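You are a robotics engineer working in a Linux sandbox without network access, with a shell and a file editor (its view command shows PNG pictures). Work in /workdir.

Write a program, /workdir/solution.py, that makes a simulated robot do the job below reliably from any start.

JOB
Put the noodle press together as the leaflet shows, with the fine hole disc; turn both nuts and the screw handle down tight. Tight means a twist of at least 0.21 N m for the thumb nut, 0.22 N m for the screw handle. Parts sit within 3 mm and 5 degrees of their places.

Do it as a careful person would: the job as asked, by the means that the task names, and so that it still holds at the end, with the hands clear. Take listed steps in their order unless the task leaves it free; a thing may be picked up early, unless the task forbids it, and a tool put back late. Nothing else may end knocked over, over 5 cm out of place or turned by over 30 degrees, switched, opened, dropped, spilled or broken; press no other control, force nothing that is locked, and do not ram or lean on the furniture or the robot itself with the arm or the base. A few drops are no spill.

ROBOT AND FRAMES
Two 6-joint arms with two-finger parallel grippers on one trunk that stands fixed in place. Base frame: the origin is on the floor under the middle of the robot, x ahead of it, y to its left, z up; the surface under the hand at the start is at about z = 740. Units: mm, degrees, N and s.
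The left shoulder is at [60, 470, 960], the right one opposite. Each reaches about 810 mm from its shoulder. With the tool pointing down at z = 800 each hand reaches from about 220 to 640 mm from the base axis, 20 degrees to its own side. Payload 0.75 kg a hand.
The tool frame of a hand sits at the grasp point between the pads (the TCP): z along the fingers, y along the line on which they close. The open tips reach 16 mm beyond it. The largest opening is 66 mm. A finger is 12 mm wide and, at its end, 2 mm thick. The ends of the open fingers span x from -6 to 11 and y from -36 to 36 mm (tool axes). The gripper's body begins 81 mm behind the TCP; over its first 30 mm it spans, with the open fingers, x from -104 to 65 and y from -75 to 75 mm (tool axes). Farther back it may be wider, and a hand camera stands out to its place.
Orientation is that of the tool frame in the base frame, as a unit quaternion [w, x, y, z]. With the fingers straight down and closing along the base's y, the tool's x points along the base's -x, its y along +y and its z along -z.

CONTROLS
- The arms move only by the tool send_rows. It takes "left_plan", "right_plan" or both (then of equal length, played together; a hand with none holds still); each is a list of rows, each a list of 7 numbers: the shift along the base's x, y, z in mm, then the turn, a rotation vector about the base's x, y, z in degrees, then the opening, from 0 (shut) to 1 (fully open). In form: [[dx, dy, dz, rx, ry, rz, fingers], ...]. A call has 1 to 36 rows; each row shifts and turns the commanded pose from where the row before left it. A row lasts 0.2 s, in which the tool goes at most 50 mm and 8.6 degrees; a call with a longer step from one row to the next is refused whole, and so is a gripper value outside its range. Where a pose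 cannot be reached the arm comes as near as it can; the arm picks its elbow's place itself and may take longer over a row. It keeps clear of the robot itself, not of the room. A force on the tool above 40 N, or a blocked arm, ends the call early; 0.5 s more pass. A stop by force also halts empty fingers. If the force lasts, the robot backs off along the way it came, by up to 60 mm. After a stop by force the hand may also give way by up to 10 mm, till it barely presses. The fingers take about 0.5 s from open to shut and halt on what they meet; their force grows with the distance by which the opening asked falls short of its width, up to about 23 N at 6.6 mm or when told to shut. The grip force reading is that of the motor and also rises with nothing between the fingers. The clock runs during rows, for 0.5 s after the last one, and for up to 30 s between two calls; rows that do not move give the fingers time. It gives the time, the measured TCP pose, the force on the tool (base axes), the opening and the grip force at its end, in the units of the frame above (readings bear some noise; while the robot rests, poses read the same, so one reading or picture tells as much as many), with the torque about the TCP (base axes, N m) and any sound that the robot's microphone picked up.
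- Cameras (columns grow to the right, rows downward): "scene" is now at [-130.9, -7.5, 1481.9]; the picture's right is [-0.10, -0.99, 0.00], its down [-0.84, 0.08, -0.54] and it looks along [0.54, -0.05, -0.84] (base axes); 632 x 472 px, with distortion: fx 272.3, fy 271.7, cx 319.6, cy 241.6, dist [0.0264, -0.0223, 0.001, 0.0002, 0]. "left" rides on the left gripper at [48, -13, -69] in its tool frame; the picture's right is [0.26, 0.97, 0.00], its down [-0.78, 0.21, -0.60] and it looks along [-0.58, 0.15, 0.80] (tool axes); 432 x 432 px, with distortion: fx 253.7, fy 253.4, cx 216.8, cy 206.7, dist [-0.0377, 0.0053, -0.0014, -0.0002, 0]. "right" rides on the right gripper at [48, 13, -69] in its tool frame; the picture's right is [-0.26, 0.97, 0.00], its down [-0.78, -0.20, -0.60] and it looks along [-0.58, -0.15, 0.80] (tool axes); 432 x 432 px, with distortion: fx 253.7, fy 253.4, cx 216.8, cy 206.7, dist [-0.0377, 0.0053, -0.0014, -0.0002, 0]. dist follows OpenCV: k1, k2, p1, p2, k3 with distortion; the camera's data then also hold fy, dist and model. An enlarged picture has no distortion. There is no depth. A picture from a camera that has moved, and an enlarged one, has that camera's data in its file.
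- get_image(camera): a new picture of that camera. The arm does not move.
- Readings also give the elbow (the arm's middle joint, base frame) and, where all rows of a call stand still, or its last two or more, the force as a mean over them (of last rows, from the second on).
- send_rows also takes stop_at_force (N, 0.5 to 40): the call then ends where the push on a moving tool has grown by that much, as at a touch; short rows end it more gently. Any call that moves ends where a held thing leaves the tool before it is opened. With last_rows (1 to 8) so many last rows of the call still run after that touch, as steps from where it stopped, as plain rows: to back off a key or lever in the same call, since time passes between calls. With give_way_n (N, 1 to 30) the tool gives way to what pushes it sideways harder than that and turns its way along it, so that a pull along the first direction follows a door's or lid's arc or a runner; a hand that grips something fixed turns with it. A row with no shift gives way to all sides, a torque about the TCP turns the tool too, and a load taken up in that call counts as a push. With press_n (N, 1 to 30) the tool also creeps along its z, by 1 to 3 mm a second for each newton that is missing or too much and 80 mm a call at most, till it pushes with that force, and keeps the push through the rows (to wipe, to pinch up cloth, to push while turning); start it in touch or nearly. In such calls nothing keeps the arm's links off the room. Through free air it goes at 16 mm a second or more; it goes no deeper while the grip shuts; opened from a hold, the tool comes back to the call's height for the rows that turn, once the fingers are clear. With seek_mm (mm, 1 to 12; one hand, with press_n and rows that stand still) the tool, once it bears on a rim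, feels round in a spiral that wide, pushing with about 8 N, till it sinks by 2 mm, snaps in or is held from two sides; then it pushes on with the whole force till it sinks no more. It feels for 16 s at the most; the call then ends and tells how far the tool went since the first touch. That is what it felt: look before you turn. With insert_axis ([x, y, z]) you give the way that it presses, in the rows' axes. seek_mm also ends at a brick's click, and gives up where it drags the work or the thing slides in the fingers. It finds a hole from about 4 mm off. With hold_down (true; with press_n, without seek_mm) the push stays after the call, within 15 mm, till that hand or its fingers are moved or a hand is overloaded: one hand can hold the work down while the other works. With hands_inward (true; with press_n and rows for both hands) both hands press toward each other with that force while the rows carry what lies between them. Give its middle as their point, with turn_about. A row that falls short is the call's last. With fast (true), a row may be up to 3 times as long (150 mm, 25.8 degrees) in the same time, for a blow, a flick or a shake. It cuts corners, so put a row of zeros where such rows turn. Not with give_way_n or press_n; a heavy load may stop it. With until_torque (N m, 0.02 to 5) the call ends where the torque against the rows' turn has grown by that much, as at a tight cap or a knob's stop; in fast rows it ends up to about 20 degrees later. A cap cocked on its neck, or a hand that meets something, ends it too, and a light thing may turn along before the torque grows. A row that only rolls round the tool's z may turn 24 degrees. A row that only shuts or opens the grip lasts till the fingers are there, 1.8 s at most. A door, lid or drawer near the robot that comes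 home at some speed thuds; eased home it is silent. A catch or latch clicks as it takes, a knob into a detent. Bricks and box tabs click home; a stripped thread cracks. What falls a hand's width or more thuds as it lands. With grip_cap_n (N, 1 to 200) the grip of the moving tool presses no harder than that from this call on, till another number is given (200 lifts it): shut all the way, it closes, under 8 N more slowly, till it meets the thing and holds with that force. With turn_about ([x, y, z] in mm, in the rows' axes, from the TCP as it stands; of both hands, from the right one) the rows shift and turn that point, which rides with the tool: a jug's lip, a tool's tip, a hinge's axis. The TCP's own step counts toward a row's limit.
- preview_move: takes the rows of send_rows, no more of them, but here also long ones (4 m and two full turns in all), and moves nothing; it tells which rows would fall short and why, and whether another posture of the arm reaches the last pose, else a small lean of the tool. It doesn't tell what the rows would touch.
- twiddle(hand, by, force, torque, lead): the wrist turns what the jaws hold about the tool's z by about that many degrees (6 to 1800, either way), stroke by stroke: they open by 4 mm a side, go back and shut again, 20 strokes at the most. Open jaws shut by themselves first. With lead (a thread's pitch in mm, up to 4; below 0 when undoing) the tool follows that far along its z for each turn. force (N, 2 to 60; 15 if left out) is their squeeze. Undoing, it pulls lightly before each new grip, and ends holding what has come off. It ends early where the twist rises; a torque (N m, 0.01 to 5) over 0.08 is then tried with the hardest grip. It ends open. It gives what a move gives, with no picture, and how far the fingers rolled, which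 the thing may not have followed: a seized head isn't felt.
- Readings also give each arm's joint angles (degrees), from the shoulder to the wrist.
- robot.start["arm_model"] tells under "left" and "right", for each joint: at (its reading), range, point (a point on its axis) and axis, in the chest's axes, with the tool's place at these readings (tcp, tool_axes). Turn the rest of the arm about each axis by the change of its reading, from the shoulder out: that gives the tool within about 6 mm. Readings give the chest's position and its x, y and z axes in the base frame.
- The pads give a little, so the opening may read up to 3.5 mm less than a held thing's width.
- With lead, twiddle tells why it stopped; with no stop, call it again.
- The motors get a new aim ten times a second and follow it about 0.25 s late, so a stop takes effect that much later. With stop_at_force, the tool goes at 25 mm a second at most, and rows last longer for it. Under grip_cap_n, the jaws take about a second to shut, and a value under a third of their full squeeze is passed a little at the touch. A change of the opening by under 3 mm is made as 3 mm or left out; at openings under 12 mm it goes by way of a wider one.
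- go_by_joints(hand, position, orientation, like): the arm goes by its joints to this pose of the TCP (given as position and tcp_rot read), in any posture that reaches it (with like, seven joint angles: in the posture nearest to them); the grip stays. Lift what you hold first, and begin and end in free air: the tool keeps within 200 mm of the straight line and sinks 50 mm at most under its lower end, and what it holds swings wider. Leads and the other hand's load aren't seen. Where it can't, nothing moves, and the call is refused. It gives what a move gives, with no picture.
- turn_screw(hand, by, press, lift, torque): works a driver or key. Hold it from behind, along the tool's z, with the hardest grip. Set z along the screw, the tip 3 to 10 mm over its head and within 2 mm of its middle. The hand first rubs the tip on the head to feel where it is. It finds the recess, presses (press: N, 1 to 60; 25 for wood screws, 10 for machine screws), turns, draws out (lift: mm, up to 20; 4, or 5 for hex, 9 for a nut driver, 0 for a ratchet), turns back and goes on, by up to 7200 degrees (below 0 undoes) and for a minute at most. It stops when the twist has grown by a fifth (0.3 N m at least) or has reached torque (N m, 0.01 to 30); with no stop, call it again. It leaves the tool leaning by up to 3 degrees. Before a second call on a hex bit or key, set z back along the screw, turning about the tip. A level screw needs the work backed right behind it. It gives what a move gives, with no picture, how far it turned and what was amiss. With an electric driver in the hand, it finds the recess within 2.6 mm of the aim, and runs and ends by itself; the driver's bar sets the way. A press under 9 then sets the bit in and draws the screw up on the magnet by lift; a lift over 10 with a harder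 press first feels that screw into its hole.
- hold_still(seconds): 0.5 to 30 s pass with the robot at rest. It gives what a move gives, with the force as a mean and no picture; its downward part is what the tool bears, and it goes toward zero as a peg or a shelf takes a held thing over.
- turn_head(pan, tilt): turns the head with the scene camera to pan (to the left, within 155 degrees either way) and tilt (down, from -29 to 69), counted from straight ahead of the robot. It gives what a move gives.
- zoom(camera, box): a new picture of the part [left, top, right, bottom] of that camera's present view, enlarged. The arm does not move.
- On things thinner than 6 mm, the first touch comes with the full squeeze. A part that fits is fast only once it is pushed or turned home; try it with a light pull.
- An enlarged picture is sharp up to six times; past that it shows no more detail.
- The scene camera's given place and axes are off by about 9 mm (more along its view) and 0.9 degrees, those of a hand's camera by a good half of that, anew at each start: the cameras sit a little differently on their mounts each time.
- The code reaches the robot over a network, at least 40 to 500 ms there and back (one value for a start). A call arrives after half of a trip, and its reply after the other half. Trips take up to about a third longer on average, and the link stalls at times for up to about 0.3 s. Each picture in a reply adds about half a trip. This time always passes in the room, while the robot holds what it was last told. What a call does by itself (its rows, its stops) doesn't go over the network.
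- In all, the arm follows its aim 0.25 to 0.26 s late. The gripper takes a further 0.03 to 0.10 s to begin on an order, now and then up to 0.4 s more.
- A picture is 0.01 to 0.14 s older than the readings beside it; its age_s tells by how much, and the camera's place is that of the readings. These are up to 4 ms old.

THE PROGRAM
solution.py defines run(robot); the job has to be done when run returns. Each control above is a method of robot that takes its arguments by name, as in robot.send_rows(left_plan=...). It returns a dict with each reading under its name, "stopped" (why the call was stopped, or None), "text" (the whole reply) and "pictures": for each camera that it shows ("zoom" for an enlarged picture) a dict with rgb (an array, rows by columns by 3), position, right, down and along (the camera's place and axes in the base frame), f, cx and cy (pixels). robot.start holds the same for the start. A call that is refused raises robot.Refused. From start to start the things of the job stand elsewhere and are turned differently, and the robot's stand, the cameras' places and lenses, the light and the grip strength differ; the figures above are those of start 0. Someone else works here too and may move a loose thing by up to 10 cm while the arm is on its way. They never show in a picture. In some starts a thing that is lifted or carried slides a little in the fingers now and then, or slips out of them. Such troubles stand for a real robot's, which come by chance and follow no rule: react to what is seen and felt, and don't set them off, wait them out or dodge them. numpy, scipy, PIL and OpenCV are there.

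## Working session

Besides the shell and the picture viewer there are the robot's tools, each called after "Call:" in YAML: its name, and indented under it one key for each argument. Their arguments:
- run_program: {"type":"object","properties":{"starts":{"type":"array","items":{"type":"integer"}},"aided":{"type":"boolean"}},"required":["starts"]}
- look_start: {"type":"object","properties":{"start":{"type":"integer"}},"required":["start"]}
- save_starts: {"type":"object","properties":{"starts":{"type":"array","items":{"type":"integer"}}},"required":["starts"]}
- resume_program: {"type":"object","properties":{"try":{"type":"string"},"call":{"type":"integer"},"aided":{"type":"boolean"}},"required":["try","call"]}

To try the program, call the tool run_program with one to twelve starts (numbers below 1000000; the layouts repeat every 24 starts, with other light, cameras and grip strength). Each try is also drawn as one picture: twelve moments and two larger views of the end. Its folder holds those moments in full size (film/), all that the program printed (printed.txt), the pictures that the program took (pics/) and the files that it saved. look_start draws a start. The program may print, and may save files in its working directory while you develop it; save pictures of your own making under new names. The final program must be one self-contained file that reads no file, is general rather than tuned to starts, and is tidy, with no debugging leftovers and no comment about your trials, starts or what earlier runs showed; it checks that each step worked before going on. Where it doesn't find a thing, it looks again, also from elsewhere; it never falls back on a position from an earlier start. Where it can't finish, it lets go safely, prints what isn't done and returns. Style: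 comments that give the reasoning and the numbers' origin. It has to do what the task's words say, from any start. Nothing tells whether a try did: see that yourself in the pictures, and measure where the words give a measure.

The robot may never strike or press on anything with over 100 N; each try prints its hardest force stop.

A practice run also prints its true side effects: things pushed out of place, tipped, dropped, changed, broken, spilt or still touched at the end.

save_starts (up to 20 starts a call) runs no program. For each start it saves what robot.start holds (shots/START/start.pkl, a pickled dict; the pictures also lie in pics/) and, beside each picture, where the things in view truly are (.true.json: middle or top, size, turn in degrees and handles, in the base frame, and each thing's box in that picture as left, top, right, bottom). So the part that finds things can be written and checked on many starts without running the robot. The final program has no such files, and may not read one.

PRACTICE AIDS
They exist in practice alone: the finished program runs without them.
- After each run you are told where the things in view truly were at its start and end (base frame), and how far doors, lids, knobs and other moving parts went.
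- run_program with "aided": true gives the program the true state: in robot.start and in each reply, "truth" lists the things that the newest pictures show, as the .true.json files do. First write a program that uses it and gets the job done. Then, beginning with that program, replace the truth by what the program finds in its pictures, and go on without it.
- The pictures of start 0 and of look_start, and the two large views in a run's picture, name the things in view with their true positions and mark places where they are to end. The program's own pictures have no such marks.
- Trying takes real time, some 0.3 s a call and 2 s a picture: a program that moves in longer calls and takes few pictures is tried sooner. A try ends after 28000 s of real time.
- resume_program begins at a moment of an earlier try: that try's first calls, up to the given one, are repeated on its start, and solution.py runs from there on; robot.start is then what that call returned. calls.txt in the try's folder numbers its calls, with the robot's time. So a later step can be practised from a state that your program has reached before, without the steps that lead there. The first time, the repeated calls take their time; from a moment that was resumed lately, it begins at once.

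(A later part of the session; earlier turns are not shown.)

```bash
cd /workdir; cat src/80_rig.py src/75_find.py src/60_room.py
```

```text
# ---------------------------------------------------------------- the robot and what it knows of the table

class Rig:
    def __init__(self, robot):
        self.robot, self.last = robot, robot.start
        self.belief, self.things = Belief(), []
        self.ghosts = []  # kinds and last poses of things that went missing since the table was last looked over
        self.near = ZONE[0, 0]  # how near to the robot the table is known to reach
        self.arms = [Arm(self, "left"), Arm(self, "right")]
        self.head = Camera(self, "scene", None, [9.0] * 3 + [0.9] * 3)

    def ask(self, name, **arguments):
        try:
            return getattr(self.robot, name)(**arguments)
        except self.robot.Refused as refusal:
            raise Trouble(f"the robot refused {name}: {refusal}") from refusal

    def call(self, name, **arguments):
        self.last = self.ask(name, **arguments)
        for arm in self.arms:
            arm.update()
        return self.last

    def other(self, arm):
        return self.arms[arm is self.arms[0]]

    # ---- looking

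    def blockers(self, view, *but):
        out = [(thing.shape, thing.place) for thing in self.things if thing not in but]
        for arm in self.arms:
            if arm not in but:
                out.append((jaws(arm.opening), arm.place))
            if arm is not view.camera.arm:
                out.append((Balls(arm.balls()[1]), np.eye(4)))
        return out

    def shown(self, view, thing):
        """How many samples of a thing that picture would show, were it where it is thought to be."""
        return len(Trace(view, thing.shape, thing.place, self.blockers(view, thing)))

    def fitted(self, view, node, start):
        view.place = view.camera.place
        shape = jaws(node.opening) if node in self.arms else node.shape
        spread, blockers = self.belief.expect(node, view.camera)[1], self.blockers(view, node)
        if start is not None:
            return refine(view, shape, start, node.place, spread, blockers, 5)
        fit = locate(view, shape, node.place, spread, blockers)
        if fit.score < 0.7:
            # The belief may be surer than it should be: a far better fit at three times the doubt overrules it.
            free = locate(view, shape, node.place, 9 * spread, blockers)
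            if free.merit > max(fit.merit + 0.1, 0.5):
                return free
        return fit

    def observe(self, view, node, least=0.45, start=None):
        """Fits a thing, or an arm's own fingers, to a picture and learns from the fit if it is a good one.
        Given a start, the fit is sought only there."""
        fit = self.fitted(view, node, start)
        good = fit.score > least and fit.count >= 12 and fit.surprise < 45
        if good:
            self.belief.take(node, view.camera, fit)
            view.place = view.camera.place
        # From above, the cross bar hides all of the frame but its base, which is too far down to tell where
        # the studs are. So the bar is fitted as well, and has the last word.
        for bar in self.things if start is None and (good or fit.count < 12) else ():
            if bar.kind is BAR and bar.parent is node:
                self.observe(view, bar, least=0.55)
        return good

    def picture(self, camera, *things, points=None):
        """A picture of these things (or of those points), wide enough for the doubt about where they are."""
        doubt = max(np.sqrt(np.trace(self.belief.between(thing, camera)[1][:3, :3])) for thing in things)
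        return camera.shoot(np.vstack([thing.outline for thing in things]) if points is None else points, 5 + 2 * doubt)

    def look(self, camera, *things, points=None):
        """Gives those of the things that one new picture shows."""
        view = self.picture(camera, *things, points=points)
        return [thing for thing in things if self.observe(view, thing)]

    def confirm(self, camera, thing):
        """Makes sure that a loose thing is still about where it was. One that has gone is forgotten."""
        was = thing.outline
        thing.loosen(flat(0.7, 0.5))
        view = self.picture(camera, thing)
        if self.observe(view, thing):
            return
        # Where the hand or its load hides most of it, the scene camera is asked.
        shown = self.shown(view, thing)
        if shown < 120 and self.look(self.head, thing) or shown < 25:
            return
        # It may have been nudged, or else it may lean on something.
        for doubt in (flat(10, 8), [0, 0, 6, 7, 7, 0]):
            thing.loosen(doubt)
            if self.observe(self.picture(camera, thing), thing, least=0.5):
                if cdist(thing.outline, was).min(1).max() < 8:
                    return
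                break
        else:
            thing.refuted.append(thing.middle)
            self.forget(thing)
        raise Trouble(f"the {thing.name} is not where it was")

    def forget(self, thing):
        """Has a thing searched for anew, along with what it bears."""
        gone = [other for other in self.things if other in thing.stack]
        self.things = [other for other in self.things if other not in gone]
        self.ghosts += [(other.kind, other.place) for other in gone if other.parent not in self.arms]
        thing.put(None, thing.place, np.zeros(6))
        thing.raised, thing.moved = 0.0, True
        for arm in self.arms:
            arm.load = None if arm.load is thing else arm.load

    def ground(self, points, stands=False):
        """How high over the table a thing would lie at each of these points; on a stand only if it is a disc."""
        out = np.zeros(len(points))
        for thing in self.things:
            x, y, _ = abs(apply(inv(thing.place), points)).T
            if thing.kind is FRAME:
                out[(x < 95) & (y < 65)] = BASE_TOP
            elif thing.kind is STAND and stands:
                out[np.hypot(x, y) < 15] = STAND_TOP
        return out

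    def candidates(self, view, masks, thing, lies, zone):
        """The merit and the pose of each place at which a picture may show the thing, in one of these lies."""
        def ground(points):
            return np.maximum(thing.raised, self.ground(points, kind is DISC) * (kind is not FRAME))

        # What a thing bears has moved with it.
        kind, borne = thing.kind, thing.stack[1:]
        blockers = self.blockers(view, thing, *borne)
        doubt = np.diag(np.square([5, 5, 0.012 * (view.eye[2] - TABLE), 1, 1, 4]))
        taken = Obstacles([(other.kind, other.place) for other in self.things
                           if other.root is not thing and other.kind is not LEAFLET])
        for place in scan(view, masks, kind, lies, ground, blockers, zone):
            carried = [(other.shape, place @ inv(thing.place) @ other.place) for other in borne]
            fit = locate(view, kind.shape, place, doubt, blockers + carried)
            shown = fit.count / max(len(Trace(view, kind.shape, fit.place, spacing=4.0, whole=True)), 1)
            merit = fit.merit * min(1, 0.35 + shown, 0.4 + colour_share(view, masks, kind, fit.place)[0])
            # The fit may float a little along the line of sight; the thing itself lies on the ground.
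            lying = nudged(place, gap(place, fit.place) * (0, 0, 0, 0, 0, 1))
            middle, height = apply(fit.place, kind.shape.middle), apply(lying, kind.shape.middle)
            middle += (middle - view.eye) * (height[2] - middle[2]) / (middle[2] - view.eye[2])
            lying = shifted(lying, middle - height)
            # Its middle is in no other thing, though its rim may seem to be, if it leans on one.
            free = taken.room(moved_balls(lying, np.r_[kind.balls, [[*kind.shape.middle, 8]]]), table=False) > -8
            if free and view.camera.arm:
                yield merit, lying
            elif free and all(norm(middle - point) > 12 for point in thing.refuted):
                # From afar, chance fits reach 0.5; and what has gone astray is seldom far from where it was.
                yield merit - thing.moved * np.interp(norm(middle - thing.middle), (150, 400), (0, 0.15)), lying

    def discover(self, view, things, zone=ZONE):
        """Searches a picture for things whose places are unknown or in doubt, and takes in those that it finds."""
        masks = colours(view) if things else None
        for thing in things:
            kind, known = thing.kind, thing in self.things
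            found = list(self.candidates(view, masks, thing, kind.lies, zone))
            if thing.moved and kind.fallen:
                found += self.candidates(view, masks, thing, kind.fallen, zone)
            merit, best = max(found, key=rating, default=(0, None))
            # True fits score 0.5 to 0.95. It takes more to move a known thing than to find a missing one, and
            # least to find the frame, which looks like nothing else.
            enough = 0.35 if kind is FRAME else 0.55 if known else 0.45
            if merit < enough or known and norm(apply(best, kind.shape.middle) - thing.middle) < 8:
                continue
            # Of the turns that look alike, the one nearest to its last keeps what it bears on the right side.
            turn = yaw_of(thing.place) - yaw_of(best)
            thing.put(None, best @ spun(turn - wrap(turn, kind.period or 360)), flat(25, 8))
            if thing.upside_down or thing.toppled:
                thing.loosen([0, 0, 3, 5, 5, 0])  # what has fallen may rest aslant
            self.things += [other for other in thing.stack if other not in self.things]
            self.observe(view, thing, start=thing.place)

    # ---- keeping clear

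    def layout(self, but=()):
        return [(thing.kind, thing.place) for thing in self.things if thing not in but] + self.ghosts

    def obstacles(self, arm):
        return Obstacles(self.layout(but=[arm.load]), np.vstack(self.other(arm).balls()))

    def swept(self, arm, q):
        """Balls for the arm at these joint angles, with what it carries."""
        balls = list(arm.balls(q))
        if arm.load:
            balls.append(moved_balls(arm.at(q) @ arm.load.local, arm.load.kind.balls))
        return np.vstack(balls)

    def free_way(self, arm, q):
        """A path by the joints, as low as 20 mm of room on the way allows (less where it starts and ends)."""
        def ladder(q):
            """Ever higher poses over this one: straight up while that is in reach, then by the shoulder."""
            rungs = [q]
            for _ in range(6):
                top = rungs[-1]
                higher = arm.solve(shifted(arm.at(top), 55 * UP), top)
                if higher is None:
                    by = np.clip(top[1] + 35, 0, 9)
                    higher = top + (0, -by, 0, 0, np.clip(HIGH[4] - 3 - top[4], 0, by), 0)
                rungs.append(higher)
            return rungs

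        def clear(q, margin):
            tip = arm.at(q)[:3, 3]
            need = min(margin, *(room - 1.5 + margin * norm(tip - place) / 130 for room, place in ends))
            return obstacles.room(self.swept(arm, q)) > need

        obstacles = self.obstacles(arm)
        ends = [(obstacles.room(self.swept(arm, end)), arm.at(end)[:3, 3]) for end in (arm.goal, q)]
        up, down = ladder(arm.goal), ladder(q)
        # While something is missing it may be anywhere, so the hand first rises over the tallest of the things.
        lowest = sum(arm.at(rung)[2, 3] < TABLE + 300 for rung in up[:-1]) if self.ghosts else 0
        for margin in (20, 10, 4):
            for first, last in sorted(itertools.product(range(lowest, 7), range(7)), key=sum):
                stops = up[:first + 1] + down[last::-1]
                if all(clear(point, margin) for point in arm.eased(stops, 14)):
                    return arm.eased(stops, margin + 8 if arm.load else margin + 18)
        return None

    def back_out(self, arm):
        """Takes a hand that cannot rise to where it can: straight back or sideways, whichever has the most room."""
        def room(way):
            shifts = [way * k / 8 for k in range(1, 9)] + [way + 30 * UP, way + 60 * UP]
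            joints = [arm.solve(shifted(tool, by), arm.goal) for by in shifts]
            return sum(-99 if q is None else -np.exp(-obstacles.room(self.swept(arm, q)) / 4) for q in joints)

        tool, obstacles = arm.at(arm.goal), self.obstacles(arm)
        ways = [length * way for length in (45, 90) for way in (-tool[:3, 2], UP, *unit(ring_of(1, 0.1, 12)))]
        arm.glide(shifted(tool, max(ways, key=room)), 6)

    def travel(self, arm, q):
        path = self.free_way(arm, q)
        if path is None:
            self.back_out(arm)
            path = self.free_way(arm, q)
        if path is None:
            raise Trouble(f"there is no free way for the {arm.hand} hand")
        arm.follow(path)

    def park(self, arm):
        if abs(arm.goal - PARK).max() > 8:
            self.travel(arm, PARK)

    # ---- choosing poses

    def vantage(self, arm, points, distance, rolls=range(-150, 151, 30), but=None):
        """Joint angles at which the hand's camera has the best sight of the points, past the open fingers.
        Where tall things leave no room at that distance, it looks from farther off or more from the side."""
        obstacles, best, point = self.obstacles(arm), (np.inf, None), points.mean(0)
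        blockers = [(thing.shape, thing.place) for thing in self.things if thing is not but]
        for times, aside, tilt, roll in itertools.product((1, 1.3, 1.65), (0, -35, 35), (0, 15, 30, 45), rolls):
            cost = 4 * (times - 1) + abs(aside) / 50 + tilt / 30
            if cost < best[0] and (tilt or not aside):
                turn = rot((0, 0, bearing(point - arm.link.shoulder) + aside)) @ rot((0, 180 - tilt, 0)) @ rot((0, 0, roll))
                tool = pose(point - turn @ apply(arm.camera.local, unit((0, -0.22, 1)) * distance * times), turn)
                cost += arm.strain([tool], obstacles, least=25)
                if cost < best[0]:
                    cost += 5 * hidden(points, (tool @ arm.camera.local)[:3, 3], blockers).mean()
                    best = min(best, (cost, arm.solve(tool)), key=rating)
        return best[1]
# ---------------------------------------------------------------- finding things anywhere on the table

ZONE = np.array([[220, -640], [760, 640]])  # the part of the table that the arms can work on


def colours(view):
    """Masks for the parts' colours, judged against the table's white in the same picture."""
    smooth = cv2.blur(view.rgb, (3, 3))
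    pixel = view.project(grid(np.arange(340, 620, 12), np.arange(-600, 600, 12), [TABLE]))
    pixel = pixel[view.inside(pixel)]
    table = view.sample(pixel, smooth) if len(pixel) > 50 else smooth[::9, ::9].reshape(-1, 3)
    white = table[table.sum(1) >= np.quantile(table.sum(1), 0.6)].mean(0).astype(np.float32) + 2
    red, green, blue = ((smooth[..., k] + np.float32(2)) / white[k] for k in range(3))
    # Red and blue over green are about 0.7 and 0.8 for the paint, 1.4 and 0.3 for brass and wood,
    # and 1.8 and 0.7 for the handle.
    masks = {"green": red < 0.88 * green, "brass": (blue < 0.58 * green) & (red > 1.05 * green),
             "red": (red > 1.4 * green) & (blue > 0.45 * green)}
    return {**masks, "grey": ~(masks["green"] | masks["brass"] | masks["red"])}


def near_edge(view):
    """The x at which the white top begins."""
    xs = np.arange(ZONE[0, 0], 450, 3.0)
    blue = view.sample(view.project(grid(xs, np.arange(-450, 451, 30), [TABLE])).reshape(len(xs), -1, 2))[..., 2]
    level = np.quantile(blue, 0.6, axis=1)
    return xs[np.argmax(level > 0.85 * level.max())]


def colour_share(view, masks, kind, place, offsets=np.zeros((1, 3))):
    """The share of a kind's spots that show their colour (for its worst colour), at each shifted place."""
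    shares = []
    for colour, spots in kind.underside if place[2, 2] < -0.5 else kind.spots:
        u, v = view.project(apply(place, spots) + offsets[:, None]).astype(int).transpose(2, 0, 1)
        inside = (u >= 0) & (u < view.width) & (v >= 0) & (v < view.height)
        shares.append((masks[colour][v * inside, u * inside] & inside).mean(1))
    return np.min(shares, 0)


def scan(view, masks, kind, lies, ground, blockers, zone):
    """Tries a kind at every place in the zone, in each of these lies; gives the likely poses, the best first.
    ground tells the height of what it would lie on."""
    cell = 0.2 * (view.eye[2] - TABLE) + 20
    found = []
    for x, y in itertools.product(*(np.arange(a + cell / 2, b + cell / 2, cell) for a, b in zone.T)):
        centre = np.array([x, y, TABLE])
        if view.local(centre)[2] < 60 or not view.inside(view.project(centre), -cell * view.scale(centre) / 2):
            continue
        # Coarse enough that the thing spans some 60 pixels; steps of two of those, or 6 degrees, still hit its edges.
        shrink = int(np.clip(round(min(kind.shape.size, 260) * view.scale(centre) / 60), 1, 6))
        steps = np.arange(-cell / 2, cell / 2, 2 * shrink / view.scale(centre))
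        offsets = grid(*(steps[middle + steps <= end] for middle, end in zip((x, y), zone[1])), [0])
        offsets[:, 2] = ground(centre + offsets)
        for lie in lies:
            place = shifted(lie, centre)
            share = colour_share(view, masks, kind, place, offsets)
            some, share = offsets[share > 0.45], share[share > 0.45]
            if not len(some):
                continue
            place, some = shifted(place, some.mean(0)), some - some.mean(0)
            trace = Trace(view, kind.shape, place, spacing=2 * shrink, most=60, whole=True)
            maps = view.edge_maps(shrink)
            u, v = ((view.project(apply(place, trace.points) + some[:, None]) + 0.5) / shrink).astype(int).transpose(2, 0, 1)
            edges = maps[trace.directions(place), v.clip(0, maps.shape[1] - 1), u.clip(0, maps.shape[2] - 1)]
            score = edges @ trace.weight / trace.weight.sum() * (1 + share)
            for _ in range(2):
                best = score.argmax()
                found.append((score[best], shifted(place, some[best])))
                score[np.linalg.norm(some - some[best], axis=1) < 25] = 0
    places = []
    for _, place in sorted(found, key=lambda item: -item[0]):
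        if all(norm(gap(place, other) * (1, 1, 1, 0.2, 0.2, 0.2)) > 15 for other in places):
            spots = apply(place, np.vstack([spots for _, spots in kind.spots]))
            if hidden(spots, view.eye, blockers).mean() < 0.6:
                places.append(place)
                if len(places) == 8:
                    break
    return places


FEW_HOLES = 13  # the fine disc has 37, of which fingers and glare may hide half; the other has one star


def hole_count(view, disc):
    """How many dark holes a disc shows within its plain rim."""
    steps = np.arange(-24, 24, 0.25)
    face = view.sample(view.project(apply(disc.place, grid(steps, steps, [3]))).reshape(len(steps), -1, 2))
    face = face[..., 0] - face[..., 2]  # brass is far more red than blue; what shows through a hole is not
    # Holes of about 3 mm stand out as dips between blurs of 0.7 and 2 mm.
    dips = cv2.GaussianBlur(face, (0, 0), 8) - cv2.GaussianBlur(face, (0, 0), 3)
    radius = np.hypot(*np.meshgrid(steps, steps))
    deepest = (dips == cv2.dilate(dips, np.ones((13, 13)))) & (radius < 20)
    return int((dips[deepest] > 0.35 * dips[deepest].max()).sum())
# ---------------------------------------------------------------- keeping clear

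def moved_balls(place, balls):
    return np.c_[apply(place, balls[:, :3]), balls[:, 3]]


PLATFORM = slab((-300, -700, 780), (195, 700, 838))  # what the arms are bolted to
BERTH = {PISTON: 4.0}  # more room round what a mere brush would topple


class Obstacles:
    """The table, the robot's platform, the bulk of some things, and some balls (the other arm)."""

    def __init__(self, things, balls=None):
        blocks = [(place @ pose(block[:3]), block[3:] + (0, 0, 0, BERTH.get(kind, 0), 0))
                  for kind, place in things for block in kind.bulk]
        blocks.append((pose(PLATFORM[:3]), PLATFORM[3:]))
        back = np.array([inv(place) for place, _ in blocks]).reshape(-1, 4, 4)
        self.turns, self.shifts = back[:, :3, :3], back[:, :3, 3]
        self.sizes = np.array([size for _, size in blocks]).reshape(-1, 5)
        self.centres = np.array([place[:3, 3] for place, _ in blocks]).reshape(-1, 3)
        self.radii = np.hypot(np.hypot(*self.sizes[:, :2].T) + self.sizes[:, 3], self.sizes[:, 2])
        self.balls = balls

    def room(self, balls, table=True, enough=40.0):
        """The least gap between the balls and any obstacle, up to enough."""
        points, radius = balls[:, :3], balls[:, 3]
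        least = min(enough, (points[:, 2] - radius).min() - TABLE) if table else enough
        low, high = (points - radius[:, None]).min(0), (points + radius[:, None]).max(0)
        near = np.linalg.norm(self.centres - self.centres.clip(low, high), axis=1) < self.radii + enough
        if near.any():
            hx, hy, hz, r, wall = self.sizes[near].T[:, :, None]
            x, y, z = np.abs(self.turns[near] @ points.T + self.shifts[near][:, :, None]).transpose(1, 0, 2)
            x, y, z = x - hx, y - hy, z - hz
            out = np.hypot(x.clip(0), y.clip(0)) + np.minimum(np.maximum(x, y), 0) - r
            out = np.maximum(out, -out - wall)
            distance = np.hypot(out.clip(0), z.clip(0)) + np.minimum(np.maximum(out, z), 0)
            least = min(least, (distance - radius).min())
        if self.balls is not None:
            other = self.balls[:, :3]
            other = self.balls[np.linalg.norm(other - other.clip(low, high), axis=1) < self.balls[:, 3] + enough]
            if len(other):
                least = min(least, (cdist(points, other[:, :3]) - radius[:, None] - other[:, 3]).min())
        return float(least)
```

```bash
cd /workdir; cat src/90_job.py src/88_thread.py
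```

```text
# ---------------------------------------------------------------- the job

class Job:
    def __init__(self, robot):
        self.rig = Rig(robot)
        new = functools.partial(Thing, self.rig.belief)
        self.leaflet, self.frame, self.block = new(LEAFLET), new(FRAME), new(BLOCK)
        self.dish, self.barrel, self.piston, self.bar, self.screw = map(new, (DISH, BARREL, PISTON, BAR, SCREW))
        self.discs = [new(DISC, raised=STAND_TOP), new(DISC, raised=STAND_TOP)]
        self.nuts = [new(NUT, "first nut"), new(NUT, "second nut")]
        # Large things are searched for first: a small one may fit a part of a large one.
        self.loose = [self.frame, self.bar, self.dish, self.screw, self.barrel, self.block, self.piston,
                      *self.discs, *self.nuts]
        self.done = []

    def pending(self):
        """The parts still to go on, in the leaflet's order, each with its seat and how closely it is lined up
        (a third of its play)."""
        frame = self.frame
        steps = [(self.dish, Seat(frame, pose((0, 0, BASE_TOP)), lift=50, drop=0.5, sideways=92), 0.8),
                 # The fingers do not fit into the ring beside the disc, so it is let go where it was lined up.
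                 (self.discs[0], Seat(frame, pose((0, 0, LEDGE)), 15, 60, drop=15 + HOVER), 0.7),
                 (self.barrel, Seat(frame, pose((0, 0, LEDGE + 3)), 12, 50), 1.0),
                 (self.piston, Seat(self.barrel, pose(), 60, 25), 0.6),
                 (self.bar, Seat(frame, pose((0, 0, BAR_SEAT)), 30, 20), 0.7),
                 # The nuts and the screw slide on freely; only their last 7 and 10 mm are turned.
                 (self.nuts[0], Seat(frame, pose((-STUD, 0, NUT_SEAT)), 16, 12, drop=7, plumb=True), 0.6),
                 (self.nuts[1], Seat(frame, pose((STUD, 0, NUT_SEAT)), 16, 12, drop=7, plumb=True), 0.6),
                 (self.screw, Seat(frame, pose((0, 0, BOSS_TOP - 57)), 57, 10, drop=10, plumb=True), 0.8)]
        return [step for step in steps if step[0] not in self.done]

    # ---- looking

    def overview(self):
        return self.rig.head.panorama(np.r_[grid(*ZONE.T, (TABLE, TABLE + 100)), [[850, 0, TABLE + 290]]])

    def wake(self):
        """Finds the things, and how the arms and cameras truly stand to them."""
        rig = self.rig
        for arm in rig.arms:
            arm.follow(arm.eased([arm.goal, PARK]))
        view = self.overview()
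        rig.discover(view, [self.leaflet], np.array([[560, -350], [900, 350]]))
        rig.discover(view, self.loose)
        rig.near = near_edge(view)
        self.discs.sort(key=lambda disc: -hole_count(view, disc) if disc in rig.things else -FEW_HOLES)
        for arm in rig.arms:
            with contextlib.suppress(Trouble):  # every later picture adds to the calibration, too
                self.calibrate(arm)
        for disc in [disc for disc in self.discs if disc in rig.things]:
            stand = Thing(rig.belief, STAND)
            stand.put(None, STAND.lying(*disc.place[:2, 3]), flat(2))
            rig.things.append(stand)

    def calibrate(self, arm):
        """Ties the hand's camera to its fingers, and both to the table, by pictures from several poses."""
        rig = self.rig
        rig.park(rig.other(arm))
        rig.travel(arm, np.array([-35 * np.sign(arm.link.shoulder[1]), -10, 100, 0, 90, 0]))
        for opening in (10, 33, WIDEST):
            arm.grip(opening)
            rig.observe(View(arm.camera.enlarge((40, 90), (382, 432)), arm.camera), arm)
        for rolls in ((-30, 0, 30), (-120, -90, 90, 120)) if self.frame in rig.things else ():
            q = rig.vantage(arm, apply(self.frame.place, [(0, 0, 80)]), 330, rolls, but=self.frame)
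            if q is not None:
                rig.travel(arm, q)
                view = arm.camera.shoot()
                for thing in sorted(rig.things, key=lambda thing: thing is not self.frame):
                    if arm.camera.sees(thing.outline)[1].mean() > 0.7:
                        rig.observe(view, thing)

    def survey(self):
        """Checks where everything stands, since someone may have moved it, and searches for what is missing."""
        def in_doubt(thing):
            if thing not in rig.things:
                return True
            thing.loosen(flat(0.7, 0.5))
            whole = len(Trace(view, thing.shape, thing.place, whole=True))
            return not rig.observe(view, thing) and rig.shown(view, thing) > 0.6 * whole

        rig = self.rig
        for arm in rig.arms:
            rig.park(arm)
        view = self.overview()
        # The frame is never hidden, and where it is missed, nothing else can be judged.
        if in_doubt(self.frame):
            rig.forget(self.frame)
            self.frame.refuted = []
            rig.discover(view, [self.frame])
        if self.frame not in rig.things:
            self.sweep(self.frame, 420)
        rig.discover(view, [thing for thing in self.loose[1:] if thing.parent is None and in_doubt(thing)])
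        rig.ghosts = []

    def look_from_afar(self, points, distance):
        """A picture of these points from the nearer free hand that gets a sight of them; None if neither does."""
        rig = self.rig
        for arm in sorted(rig.arms, key=lambda arm: norm(points[0] - arm.link.shoulder)):
            q = None if arm.load else rig.vantage(arm, points, distance)
            if q is not None:
                rig.park(rig.other(arm))
                rig.travel(arm, q)
                arm.grip(WIDEST)
                return arm.camera.shoot()
        return None

    def sweep(self, thing, distance=300):
        """Searches the table with the hands' cameras, beginning where the thing was last."""
        rig = self.rig
        spots = [thing.middle * (1, 1, 0) + TABLE * UP, *grid((330, 480, 630), range(-450, 451, 180), [TABLE])]
        for spot in sorted(spots, key=lambda spot: norm(spot - thing.middle)):
            view = self.look_from_afar(spot + ring_of(40, 15), distance)
            if view:
                rig.discover(view, [thing])
            if thing in rig.things:
                # A print on the leaflet or an edge of something else may fit by chance, but not from two places.
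                view = self.look_from_afar(thing.outline, 0.8 * distance)
                if view is None or rig.observe(view, thing):
                    return
                rig.forget(thing)
        raise Trouble(f"the {thing.name} is not to be found")

    def seek(self, thing, seat):
        """Finds a part that the scene camera does not show on the table: it may have dropped into its seat."""
        rig, last = self.rig, thing.place
        place = shifted(seat.turned(thing.kind, yaw_of(last) - yaw_of(seat.place)).place, seat.drop * seat.plumb * UP)
        view = self.look_from_afar(apply(place, thing.kind.balls[:, :3]), 230)
        if view and rig.observe(view, self.frame):
            thing.put(seat.parent, place, [3, 3, 4, 4, 4, 10])
            # The empty ring has edges much like those of a disc, but not its colour.
            empty = thing.kind is DISC and colour_share(view, colours(view), DISC, thing.place)[0] < 0.3
            if not empty and rig.observe(view, thing, least=0.55):
                rig.things.append(thing)
                return
            thing.put(None, last, np.zeros(6))
        self.sweep(thing)

    # ---- building

    def at_hand(self, thing):
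        """Whether a part lies on the table, ready to be taken."""
        return thing in self.rig.things and thing.parent is None and not thing.upside_down

    def movable(self, but=None):
        return [thing for thing, _, _ in self.pending() if self.at_hand(thing) and thing.kind is not DISC and thing is not but]

    def shift(self, move):
        pick(self.rig, move.arm, move.thing, move.grip)
        lay_down(self.rig, move.arm, move.seat)

    def able(self):
        return [arm for arm in self.rig.arms if workable(arm, self.frame.place)]

    def nearest(self):
        return min(self.able() or self.rig.arms, key=lambda arm: norm(self.frame.middle - arm.link.shoulder))

    def next_move(self, thing, seat):
        """The move that brings the thing to its seat or nearer to that; None if there is none."""
        arms = self.able() if seat.plumb else self.rig.arms
        return Planner(self.rig, thing).route(seat, arms) or make_room(self.rig, thing, seat, arms, self.movable(but=thing))

    def rehearse(self, haul=None):
        """Plans the rest of the job, after a haul if one is given, without moving. Gives the number of parts that
        would be left over and the cost of the moves up to there."""
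        def suppose(move):
            move.thing.parent, move.thing.local = move.seat.parent, move.seat.local
            # Each time that a part is laid down is a risk, most of all for the thin disc.
            costs.append(move.cost + (0 if move.seat.parent else 8 if move.thing.kind is DISC else 2))

        rig, steps, costs = self.rig, self.pending(), [haul.cost if haul else 0]
        saved = [(thing, thing.parent, thing.local) for thing in rig.things]
        try:
            for thing in haul.in_way if haul else ():
                move = out_of_way(rig, self.frame, haul, thing)
                if not move:
                    return len(steps), np.inf
                suppose(move)
            self.frame.local = haul.path[-1] if haul else self.frame.local
            for k, (thing, seat, _) in enumerate(steps):
                for _ in range(4):
                    move = self.at_hand(thing) and self.next_move(thing, seat)
                    if not move:
                        break
                    suppose(move)
                if self.at_hand(thing) or seat.plumb and not self.able():
                    return len(steps) - k, sum(costs)
            return 0, sum(costs)
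        finally:
            for thing, parent, local in saved:
                thing.parent, thing.local = parent, local

    def haul(self):
        """Pulls the frame elsewhere, after clearing its way, if the job cannot be finished where it stands and gets
        farther there. Tells whether it did."""
        rig, best = self.rig, ((self.rehearse()[0], -np.inf), None)
        for arm in rig.arms if best[0][0] else ():
            whole = 0
            for haul in itertools.islice(choice_of_hauls(rig, arm, self.frame, self.movable()), 12):
                outcome = self.rehearse(haul)
                best, whole = min(best, (outcome, haul), key=rating), whole + (outcome[0] == 0)
                if whole == 2:
                    break
        haul = best[1]
        if haul:
            for thing in haul.in_way:
                move = out_of_way(rig, self.frame, haul, thing)
                if not move:
                    raise Trouble(f"the {thing.name} is in the frame's way")
                self.shift(move)
            self.doubt_dish()
            drag(rig, self.frame, haul)
        return bool(haul)

    def doubt_dish(self):
        """The dish stands loose on the base, so it is measured again whenever that may have shaken it."""
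        self.done = [thing for thing in self.done if thing is not self.dish]

    def carry(self, move, within):
        """Takes a part to its seat."""
        rig, thing, arm = self.rig, move.thing, move.arm
        pick(rig, arm, thing, move.grip)
        if thing is self.screw:
            fold(rig, arm, self.frame)
        if not as_planned(arm, move.grip.hold):
            move = Planner(rig, thing).direct(move.seat, [arm])
        if not move:
            raise Trouble(f"the {thing.name} does not get to its place as it lies in the fingers")
        bring(rig, arm, move.seat)
        insert(rig, arm, move.seat, within)

    def fetch(self, thing, seat, within):
        """Makes one move toward getting the thing into its seat; gives the arm that has put it there, if one has."""
        held = thing.parent in self.rig.arms
        if thing.kind in FROM_BELOW and thing.upside_down:
            turn_over(self.rig, thing)
            return None
        # The frame is best pulled near while it is bare.
        if not held and not (self.done and self.able()) and self.haul():
            return None
        move = self.next_move(thing, seat)
        if move and move.seat.parent:
            self.carry(move, within)
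            return move.arm
        if held and not (move and move.thing is thing):
            self.put_aside(thing.parent)
        elif move:
            self.shift(move)
        elif not self.haul():
            if thing.parent is None:  # it may not lie as it seemed to from afar
                self.rig.forget(thing)
                self.sweep(thing)
            raise Trouble(f"neither hand gets the {thing.name} to its place")
        return None

    def advance(self, thing, seat, within):
        """Gets on with one step; tells whether the thing is now in its seat, and tight if it screws."""
        def entered():
            """Whether the thing is in its seat, or lacks only being turned down or centred."""
            aside, _, tilt = misfit(thing, seat)
            nearly = seat.plumb and aside < 4 or seat.sideways and aside < 20 and tilt < 4
            return seated(thing, seat) or thing.parent is seat.parent and nearly

        rig = self.rig
        for arm in rig.arms:
            if arm.load not in (None, thing):
                self.put_aside(arm)
        if thing not in rig.things:
            self.seek(thing, seat)
        if thing.parent is seat.parent and not (seat.plumb or seat.sideways):
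            inspect(rig, self.nearest(), thing, [1, 1, 2, 2, 2, 1])  # it got there by way of a mishap
        if thing.parent is seat.parent and not entered():
            see_to(rig, self.nearest(), thing, seat, views=2)
        if not entered():
            arm = self.fetch(thing, seat, within)
            if arm is None:
                return False
            if not entered():
                raise Trouble(f"the {thing.name} does not sit right")
        elif seat.plumb and not self.able():
            if not self.haul():
                raise Trouble("the frame cannot be brought within reach")
            return False
        else:
            arm = self.nearest()
        if seat.plumb:
            screw_home(rig, arm, thing, seat)
        elif seat.sideways:
            # Half of the 3 mm allowed, or two thirds once other parts are in the way of the hand.
            centre(rig, arm, thing, seat, within, 2.0 if self.done else 1.5)
        if not seated(thing, seat):
            raise Trouble(f"the {thing.name} is off its place")
        if thing is self.bar:  # it lies level on the posts, with 0.75 mm of play round the studs
            thing.put(seat.parent, seat.place, flat(0.4, 0.3))
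        return True

    def build(self):
        """Works on the first step that is not done, till all are or one has gone wrong a dozen times."""
        mishaps = collections.Counter()
        for _ in range(70):
            if not self.pending():
                return
            thing, seat, within = self.pending()[0]
            try:
                self.recover(afresh=mishaps[thing] % 3 == 2)
                self.survey()
                if self.advance(thing, seat, within):
                    self.done.append(thing)
                    if thing is self.screw:
                        self.doubt_dish()
            except (Trouble, np.linalg.LinAlgError) as trouble:
                mishaps[thing] += 1
                if mishaps[thing] == 12:
                    raise Trouble(trouble) from trouble
                print(f"Trying again, as {trouble}.")
                for arm in self.rig.arms:
                    arm.shunned = np.r_[arm.shunned, [arm.q]]
                if isinstance(trouble, WrongDisc):
                    self.discs.reverse()

    # ---- when something goes wrong

    def put_aside(self, arm):
        """Lays what a hand holds on a free spot, so that it can be taken afresh."""
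        move = Planner(self.rig, arm.load).aside([arm], lambda place: 0)
        if move:
            with contextlib.suppress(Trouble):
                lay_down(self.rig, arm, move.seat)
        if arm.load:
            set_down(self.rig, arm)

    def recover(self, afresh):
        """After a mishap: opens the hands that hold nothing, and if asked, puts down what the others hold."""
        for arm in self.rig.arms:
            if arm.load and not holds(arm, arm.held.width):
                self.rig.forget(arm.load)
            if arm.load and afresh:
                self.put_aside(arm)
            elif not arm.load and arm.order == 0:
                arm.grip(min(arm.opening + 12, WIDEST))

    def leave(self):
        """Leaves the hands empty and clear."""
        for act in (lambda: self.recover(afresh=True), *(functools.partial(self.rig.park, arm) for arm in self.rig.arms)):
            try:
                act()
            except Trouble as trouble:
                print(f"While clearing the hands: {trouble}.")


def run(robot):
    job = Job(robot)
    try:
        job.wake()
        job.build()
    except Trouble as trouble:
        print(f"Giving up, as {trouble}.")
    job.leave()
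    undone = [thing.name for thing, _, _ in job.pending()]
    print("Not done: " + ", ".join(undone) if undone else "The press is put together, and the nuts and the screw are tight.")
# ---------------------------------------------------------------- screwing home

# grip is how the fingers take it from above, lift how far they rise to go back round it, and tight the twist asked for.
Thread = collections.namedtuple("Thread", "pitch grip lift tight")
THREADS = {NUT: Thread(1.25, GRIPS[NUT][0]._replace(opening=42), 0, 0.21),
           SCREW: Thread(1.75, Grip(aimed(HANDLE, 6, x=0), 18, 38, 0, True), 24, 0.22)}
ROLL = 158.0  # how far the wrist is turned either way


def fold(rig, arm, frame):
    """Swings the held screw in line with the fingers."""
    screw = arm.load
    for _ in range(3):
        if in_line(screw.local):
            return
        strain, way = folding(arm, frame, screw.local, rig.obstacles(arm))
        if np.isinf(strain):
            break
        rig.travel(arm, arm.reach(way[0]))
        look_at_load(rig, arm)
        rig.confirm(arm.camera, frame)
        way = folding(arm, frame, screw.local, rig.obstacles(arm))[1]
        arm.glide(way[1], 8)
        try:
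            arm.follow([arm.reach(tool, arm.goal) for tool in way[2:-2]], learn=0)
        finally:
            arm.glide(way[-2], 5)
        handle = apply(screw.place, HANDLE)
        screw.put(arm, turned_about(screw.place, handle, swing(screw.place[:3, 2], UP)), [1.5, 0.5, 1, 1, 4, 1],
                  pose(handle, arm.place[:3, :3]))
        arm.glide(way[-1], 10)
        look_at_load(rig, arm)
    if not in_line(screw.local):
        raise Trouble("the screw does not swing upright in the fingers")


def over_thread(arm, thing):
    """The tool's pose for a stroke: upright over the thing, with the wrist wound back as far as it can be."""
    tool = thing.place @ THREADS[thing.kind].grip.hold
    tool = turned_about(tool, apply(tool, (0, 0, 10)), swing(tool[:3, 2], -UP))
    q = arm.link.inverse(tool)
    if q is None:
        raise Trouble(f"the {arm.hand} hand does not reach the {thing.name}")
    # The handle can be taken again after each half turn, a nut at any turn.
    room = q[5] - arm.errors[5] + ROLL
    return tool @ spun(-room + (room % 180 if thing.kind is SCREW else 0))


def look_at_thread(rig, arm, thing, seat):
    """Tells whether the thing is seen. If not at once, the frame may have shifted, or the thing sit cocked."""
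    for doubt in ([0.4, 0.4, 1, 0.5, 0.5, 5], [1.5, 1.5, 2, 6, 6, 10]):
        thing.loosen(doubt)
        if thing in rig.look(arm.camera, seat.parent, thing, points=np.r_[thing.outline, [seat.place[:3, 3]]]):
            return True
        rig.confirm(arm.camera, seat.parent)
    return False


def take_again(rig, arm, thing, seat):
    """Winds the open hand back and shuts it on the thing."""
    thread = THREADS[thing.kind]
    if norm(gap(arm.place, over_thread(arm, thing))[:2]) > 12:
        rig.travel(arm, arm.reach(shifted(over_thread(arm, thing), 45 * UP)))
        rig.confirm(arm.camera, seat.parent)
    else:
        if thread.lift:
            arm.glide(shifted(arm.place, thread.lift * UP), 10)
        arm.roll(arm.reach(over_thread(arm, thing))[5], fast=True)
    arm.grip(thread.grip.opening)
    seen = look_at_thread(rig, arm, thing, seat)
    # The joints sag and creep, so the hand is set right for each stroke.
    tool = over_thread(arm, thing)
    if gap(tool, arm.place)[2] > 12:
        if norm(gap(arm.place, tool)[:2]) > 2:
            arm.settle(shifted(tool, 22 * UP), within=1.0)
        arm.glide(tool, 6)
    if norm(gap(arm.place, tool) * (1, 1, 0.4, 0.5, 0.5, 0.1)) > (3 if thread.lift else 1.5):
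        arm.settle(tool, within=1.0)
    arm.rest()
    arm.grip(0)
    if not holds(arm, thread.grip.width):
        if not seen:
            rig.forget(thing)
        raise Trouble(f"the fingers missed the {thing.name} on its thread")


def tighten(arm, idle):
    """Turns on by small steps, and gives the greatest twist beyond the idle one. At about 0.35 N m the pads slip
    and begin to creep off sideways, so it ends at 0.31, or when the twist falls. Under 0.24 a fall only means
    that they pass over one of a nut's ribs."""
    most = 0.0
    for _ in range(12):
        arm.follow([arm.goal + (0, 0, 0, 0, 0, turn) for turn in (1.5, 3)], learn=0)
        most = max(most, arm.twist - idle)
        if most > 0.31 or most > max(0.24, arm.twist - idle + 0.1):
            break
    arm.relax()
    return most


def screw_home(rig, arm, thing, seat):
    """Turns a thing that stands on its thread down, stroke by stroke, till it is tight."""
    thread, idle, twists, heights = THREADS[thing.kind], [0.06], [], []
    rig.park(rig.other(arm))
    # A nut takes about 7 strokes, the screw 12. The twist is read to some 0.03 N m, hence the margin.
    for _ in range(24):
        take_again(rig, arm, thing, seat)
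        # A stop takes a quarter of a second, so the last turns are made slowly.
        start = arm.q[5]
        heights.append(misfit(thing, seat)[1])
        near = heights[-1] < thread.pitch * (ROLL - start) / 360 + 1.8
        if arm.roll(ROLL, learn=0, fast=not near, until_torque=0.1 if near else 0.2):
            twists.append(tighten(arm, np.median(idle)))
        else:
            idle.append(arm.twist)
        turn = arm.q[5] - start
        # The stroke sets it straight on its thread, even if it sat cocked.
        height = max(heights[-1] - thread.pitch * turn / 360, 0)
        thing.put(seat.parent, seat.place @ upright(0, 0, height, yaw_of(thing.local) - turn), [0.4, 0.4, 0.7, 1, 1, 2])
        arm.grip(thread.grip.opening)
        stuck = len(heights) > 8 and heights[-9] - heights[-1] < 1
        if max(twists, default=0) > thread.tight + 0.07 or len(twists) == 4 or stuck:
            break
    arm.glide(shifted(arm.place, 30 * UP), 8)
    look_at_thread(rig, arm, thing, seat)
    if not seated(thing, seat):
        raise Trouble(f"the {thing.name} does not go down its thread")
    if max(twists, default=0) < thread.tight:
        raise Trouble(f"the {thing.name} is not tight")
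```

```bash
cd /workdir; cat src/70_arm.py src/10_geom.py
```

```text
# ---------------------------------------------------------------- moving one arm

class Trouble(Exception):
    """A step did not work as it should."""


class WrongDisc(Trouble):
    """Seen from near, the disc is not the one with the fine holes."""


# Joint ranges, less a margin for the friction: a command out of reach would be cut short without notice.
LOW, HIGH = np.array([-120, -60, 28, -120, 8, -170.0]), np.array([120, 70, 165, 120, 122, 170.0])
PARK = np.array([0, -25, 105, 0, 100, 0.0])  # high at its own side, out of the scene camera's way
JOINT_ERROR = [1.0, 0.6, 0.8, 2.5, 1.7, 1.5]  # standard deviation of true angle less reading
STRAY = np.array([1.5, 1.5, 1.5, 0.3, 0.3, 0.3])  # the rest of the error, which changes over some 60 degrees of travel
RUN_UP = np.array([0.45, 0.68, 0.6, 0.68, 0.75, 1.2])  # the last stretch of a fine move: 3 to 5 mm for each joint
# The bar weighs 6 N, nearly the payload, and the barrel 2.5 N. With the middle of the hand some 25 mm farther
# from the shoulder than this, that joint no longer lifts them.
CARRY = {BAR: 550.0, BARREL: 625.0}


def spare(q):
    """How far the joints are from the ends of their ranges."""
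    return np.minimum(q - LOW, HIGH - q).min()


class Arm(Node):
    """Where the hand truly is, and how to get it somewhere in spite of the joints' friction.

    Friction acts like play: a joint moves only while its command is a whole band ahead of it. goal is where
    the joints are meant to be and pull is how far the command is ahead of that, in bands.
    """

    def __init__(self, rig, hand):
        self.rig, self.hand, self.link = rig, hand, Linkage(rig.last, hand)
        self.belief, self.parent, self.slots = rig.belief, None, rig.belief.add(self, 15)
        self.belief.spread[self.slots, self.slots] = np.diag(np.square([*JOINT_ERROR, 1.5, 1.5, 1.5, *STRAY]))
        self.errors = np.zeros(15)  # of six joints, of the shoulder's place, and the stray part
        self.q = self.joints
        self.update()
        self.goal, self.pull = self.q, np.zeros(6)
        self.order, self.load, self.held = WIDEST, None, None  # the opening asked for; what it carries, and by which grip
        self.shunned = np.zeros((0, 6))  # joint angles at which something went wrong
        self.camera = Camera(rig, hand, self, [3.5] * 3 + [0.35] * 3)

    # ---- where it is

    def reading(self, name):
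        return self.rig.last[f"{self.hand}_{name}"]

    @property
    def joints(self):
        return np.delete(self.reading("joint angles"), 2) * self.link.mirror

    @property
    def twist(self):
        """The torque against turning clockwise, with the wrist's own friction in it."""
        return -self.read[:3, 2] @ self.reading("torque")

    @property
    def opening(self):
        return round(max(self.reading("opening"), 0) * 2) / 2

    @property
    def hold(self):
        """Its grip, as the load was last seen to lie in it."""
        return self.held._replace(hold=inv(self.load.local))

    def update(self):
        self.called = pose(self.reading("position"), Rotation.from_quat(np.roll(self.reading("tcp_rot"), -1)).as_matrix())
        self.note(self.called)

    def note(self, read):
        # The pose is given more finely than the joint angles are.
        q = self.link.inverse(read, self.joints)
        q = self.joints if q is None else q
        keep = np.exp(-max(norm((q - self.q) * (1, 1, 1, 1, 1, 0.3)) - 0.15, 0) / 60)
        stray = slice(self.slots.stop - 6, self.slots.stop)
        self.belief.spread[stray] *= keep
        self.belief.spread[:, stray] *= keep
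        self.belief.spread[stray, stray] += np.diag(STRAY ** 2) * (1 - keep ** 2)
        self.errors[9:] *= keep
        self.read, self.q = read, q
        self.correct(0)

    def correct(self, by):
        self.errors += by
        self.local = self.at(self.q)

    def rates(self):
        joints = [gap(self.local, self.at(self.q + step)) * 100 for step in np.eye(6) / 100]
        return np.c_[np.transpose(joints), np.eye(6, 3), np.eye(6)]

    @property
    def _rest(self):
        return self.errors[9:] + np.r_[self.errors[6:9], 0, 0, 0]

    def at(self, q):
        """The true pose of the tool at these readings."""
        return nudged(self.link.forward(q + self.errors[:6]), self._rest)

    def solve(self, tool, near=None):
        """The readings at which the tool truly has this pose; None if they are out of range."""
        q = self.link.inverse(nudged(tool, -self._rest), near)
        return q - self.errors[:6] if q is not None and spare(q - self.errors[:6]) > 0 else None

    def reach(self, tool, near=None):
        q = self.solve(tool, near)
        if q is None:
            raise Trouble(f"the {self.hand} hand cannot reach that far")
        return q

    def balls(self, q=None, opening=None):
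        """Balls that fill the fingers, and those that fill the rest of the hand and the forearm."""
        elbow, wrist, tool = self.link.chain((self.q if q is None else q) + self.errors[:6])
        tool = nudged(tool, self._rest)
        fingers, body = hand_balls(self.hand, self.opening if opening is None else opening)
        forearm = np.c_[np.linspace(elbow, wrist, 7), np.full(7, 40)]
        return moved_balls(tool, fingers), np.r_[moved_balls(tool, body), forearm]

    def overreach(self, tool, load):
        """The level shift that brings the hand near enough to its shoulder to lift a load of that kind."""
        inward = (self.link.shoulder - apply(tool, (0, 0, -100))) * (1, 1, 0)
        return unit(inward) * max(norm(inward) - CARRY.get(load, np.inf), 0)

    def strain(self, tools, obstacles, opening=WIDEST, least=3.0, load=None):
        """How awkward it is for the hand to go through these poses, with a load of that kind; infinite if it cannot."""
        if load in CARRY and any(norm(self.overreach(tool, load)) > 1 for tool in tools):
            return np.inf
        joints = [self.solve(tool) for tool in tools]
        if any(q is None for q in joints) or np.ptp(joints, axis=0).max() > 60:
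            return np.inf
        # Under the bar the elbow stays more bent, or the load would read as a blow.
        play, room = spare(np.array(joints) - (0, 0, 18 * (load is BAR), 0, 0, 0)), np.inf
        for q in joints[::-1]:
            fingers, body = self.balls(q, opening)
            # The bulky part of the hand is known less well than the fingers, and swings wider.
            room = min(room, obstacles.room(fingers, table=False), obstacles.room(body) - 5)
            if room < least or play < 2.5:
                return np.inf
        mishaps = (cdist(self.shunned, joints, "chebyshev").min(1) < 12).sum()
        return 4 / (room + 1 - least) ** 0.7 + 6 / play + abs(joints[0][3]) / 80 + abs(joints[0][5]) / 500 + mishaps ** 2

    # ---- moving

    def _send(self, rows, **options):
        """Plays the rows; gives the reason for a stop, if there was one."""
        for first in range(0, len(rows), 36):
            plan = [[*map(float, row), self.order / WIDEST] for row in rows[first:first + 36]]
            stopped = self.rig.call("send_rows", **{self.hand + "_plan": plan}, **options)["stopped"]
            if stopped:
                self.forget_command()
                if "held thing left" in stopped:
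                    if self.load:
                        self.rig.forget(self.load)
                    raise Trouble("a thing slipped out of the fingers")
                return stopped
        return None

    def slack(self, q):
        """How far each joint sags, and half its play. At the shoulder both grow with the load, so with the reach."""
        _, wrist, tool = self.link.chain(q)
        load = norm((wrist + 90 * tool[:3, 2] - self.link.shoulder)[:2]) / 500
        return (np.array([0, 1.45 * load + 0.15, 0.25, 0, -0.08, 0]),
                np.array([0.14, 0.77 * load + 0.45, 0.43, 0.16, 0.18, 0.14]))

    def command(self, q):
        sag, band = self.slack(q)
        return self.link.forward(q - sag + self.pull * band)

    def forget_command(self):
        """For when the robot has set the command to the measured pose."""
        sag, band = self.slack(self.q)
        self.goal, self.pull = self.q, (sag / band).clip(-1, 1)

    def follow(self, path, learn=1.0, **options):
        """Takes the joints along the path, a row for each point. Of what they then still lack, the share learn
        is put down to the command, so that the next move makes up for it; in touch with something that is 0."""
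        aim, mark, rows = self.command(self.goal), self.goal, []
        for q in path:
            moves = abs(q - mark) > 0.06
            self.pull, mark = np.where(moves, np.sign(q - mark), self.pull), np.where(moves, q, mark)
            step, aim = gap(aim, self.command(q)), self.command(q)
            # The force is reckoned from the joints' torques. The straighter the arm, the more of it their drag
            # and a load make, till a brisk move is stopped as if it had met something.
            longest = np.interp(q[2] - 20 * bool(self.load), (30, 75), (8, 49))
            count = int(max(norm(step[:3]) / longest, norm(step[3:]) / (23.5 if options.get("fast") else 8.5))) + 1
            rows += [step / count] * count
        idle = abs(np.diff([self.goal, *path], axis=0)).sum(0) < 0.15
        self.goal = path[-1]
        stopped = self._send(rows + [np.zeros(6)], **options)
        if stopped and "torque grew" not in stopped:
            raise Trouble(f"the {self.hand} hand met something")
        if not stopped:
            lack = learn * (self.goal - self.q)
            self.goal, self.pull = self.goal - lack, (self.pull + idle * lack / self.slack(self.q)[1]).clip(-1, 1)
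        return stopped

    def eased(self, stops, pace=36.0):
        """A path through these joint angles that starts and ends gently, at most pace mm a row."""
        stops = np.array(stops)
        lengths = [max(norm(gap(self.at(a), self.at(b))[:3]) / pace, abs(b - a).max() / (pace / 5), 1e-6)
                   for a, b in zip(stops, stops[1:])]
        marks = np.r_[0, np.cumsum(lengths)]
        count = int(marks[-1]) + 3
        speed = np.minimum(np.minimum(np.arange(count), np.arange(count)[::-1]) + 0.7, 3)
        along = np.cumsum(speed) / speed.sum() * marks[-1]
        return np.transpose([np.interp(along, marks, column) for column in stops.T])

    def line(self, tool, pace):
        """The joint angles along the straight line from where the hand is meant to be to this pose."""
        start, path = self.at(self.goal), [self.goal]
        way = gap(start, tool)
        count = int(max(norm(way[:3]), 3 * norm(way[3:])) / pace) + 1
        for k in range(count):
            path.append(self.reach(nudged(start, way * (k + 1) / count), path[-1]))
        return path[1:]

    def glide(self, tool, pace=8.0, learn=1.0, **options):
        return self.follow(self.line(tool, pace), learn, **options)

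    def settle(self, tool, onward=-10 * UP, within=0.7):
        """Comes to rest at a pose nearby, each joint arriving the way that it has to go on: then the friction
        is the same each time, and the stroke onward runs straight."""
        q = self.reach(tool, self.goal)
        stroke = (self.reach(shifted(tool, onward), q) - q) / norm(onward)
        back = RUN_UP * np.where(abs(stroke) > 0.006, np.sign(stroke), (-1, 1, 1, 1, -1, -1)) + 3 * stroke
        # Slowing down keeps the joints from overshooting. The motors ignore a change of aim under some 0.4 mm or
        # degrees, so the wrist wiggles to make the last, short steps count.
        run_up = [q - share * back + (0, 0, 0, 0, 0, wiggle)
                  for share, wiggle in zip((1, 1, 0.8, 0.55, 0.33, 0.17, 0.06, 0), (1.3, 0) * 4)]
        # Each try lands about half a millimetre off by chance, so what is learnt is the mean over the tries.
        for tries in range(9):
            self.follow([*self.eased([self.goal, run_up[0]], 15)[1:], *run_up], max(1 / (tries + 1), 0.3))
            if norm(gap(self.place, tool) * (1, 1, 0.4, 0.7, 0.7, 0.4)) < within * (1 + tries / 8):
                break

    def push(self, tool, pace=3.0):
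        """Goes for a pose that may lie beyond a touch; gives the shift that the hand is then short of it."""
        self.glide(tool, pace, learn=0)
        return gap(self.place, tool)[:3]

    def relax(self):
        """Takes the command back to where the hand is, so that it presses on nothing."""
        step, self.goal = gap(self.command(self.goal), self.command(self.q)), self.q
        self._send([step / 4] * 4)

    def rest(self):
        """Takes the command to the middle of the joints' play, where they do not creep."""
        aim, self.pull = self.command(self.goal), np.zeros(6)
        self._send([gap(aim, self.command(self.goal)) / 2] * 2)

    def roll(self, to, fast=False, **options):
        """Turns the wrist alone, to that angle."""
        count = int(abs(to - self.goal[5]) / (23 if fast else 8.3)) + 1
        return self.follow(np.linspace(self.goal, [*self.goal[:5], to], count + 1)[1:], fast=fast, **options)

    def grip(self, opening):
        if opening != self.order:
            self.order = opening
            self._send([np.zeros(6)] * 2)
import collections
import contextlib
import functools
import itertools

import cv2
import numpy as np
from scipy.spatial import ConvexHull
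from scipy.spatial.distance import cdist
from scipy.spatial.transform import Rotation

UP = np.array([0.0, 0.0, 1.0])
TABLE = 740.0  # height of the work surface, from the task


# ---------------------------------------------------------------- poses (4 x 4, mm and degrees)

def rot(vector):
    return cv2.Rodrigues(np.radians(np.asarray(vector, float)))[0]


def turn_of(matrix):
    return Rotation.from_matrix(matrix[:3, :3]).as_rotvec(degrees=True)


def pose(place=(0, 0, 0), turn=(0, 0, 0)):
    out = np.eye(4)
    out[:3, :3] = turn if np.ndim(turn) == 2 else rot(turn)
    out[:3, 3] = place
    return out


def upright(x, y, z, yaw=0.0):
    return pose((x, y, z), (0, 0, yaw))


def spun(angle):
    return upright(0, 0, 0, angle)


def inv(t):
    return pose(-t[:3, :3].T @ t[:3, 3], t[:3, :3].T)


def apply(t, points):
    return np.asarray(points, float) @ t[:3, :3].T + t[:3, 3]


def shifted(t, by):
    return pose(t[:3, 3] + by, t[:3, :3])


def turned_about(t, point, turn):
    return pose(point, turn) @ shifted(t, -point)


def rating(option):
    """Options are tuples that begin with their cost or merit."""
    return option[0]


def unit(v):
    v = np.asarray(v, float)
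    return v / np.maximum(np.linalg.norm(v, axis=-1, keepdims=True), 1e-12)


def norm(v):
    return float(np.linalg.norm(v))


def wrap(angle, period=360.0):
    return (angle + period / 2) % period - period / 2


def bearing(v):
    return float(np.degrees(np.arctan2(v[1], v[0])))


def yaw_of(t):
    return bearing(t[:3, 0])


def swing(a, b):
    """The least turn that takes direction a to direction b."""
    a, b = unit(a), unit(b)
    axis = np.cross(a, b)
    return unit(axis) * np.degrees(np.arctan2(norm(axis), a @ b))


def tilt_of(t):
    return norm(swing(t[:3, 2], UP))


def gap(a, b):
    """Shift and turn, in base axes, from pose a to pose b."""
    return np.r_[b[:3, 3] - a[:3, 3], turn_of(b[:3, :3] @ a[:3, :3].T)]


def nudged(t, by):
    return pose(t[:3, 3] + by[:3], rot(by[3:]) @ t[:3, :3])


def lever(arm):
    """Takes a small shift and turn about one point to the same about a point that lies arm farther."""
    out = np.eye(6)
    out[:3, 3:] = np.radians(np.cross(np.eye(3), arm)).T
    return out


def both_turned(t):
    return np.kron(np.eye(2), t[:3, :3])
```

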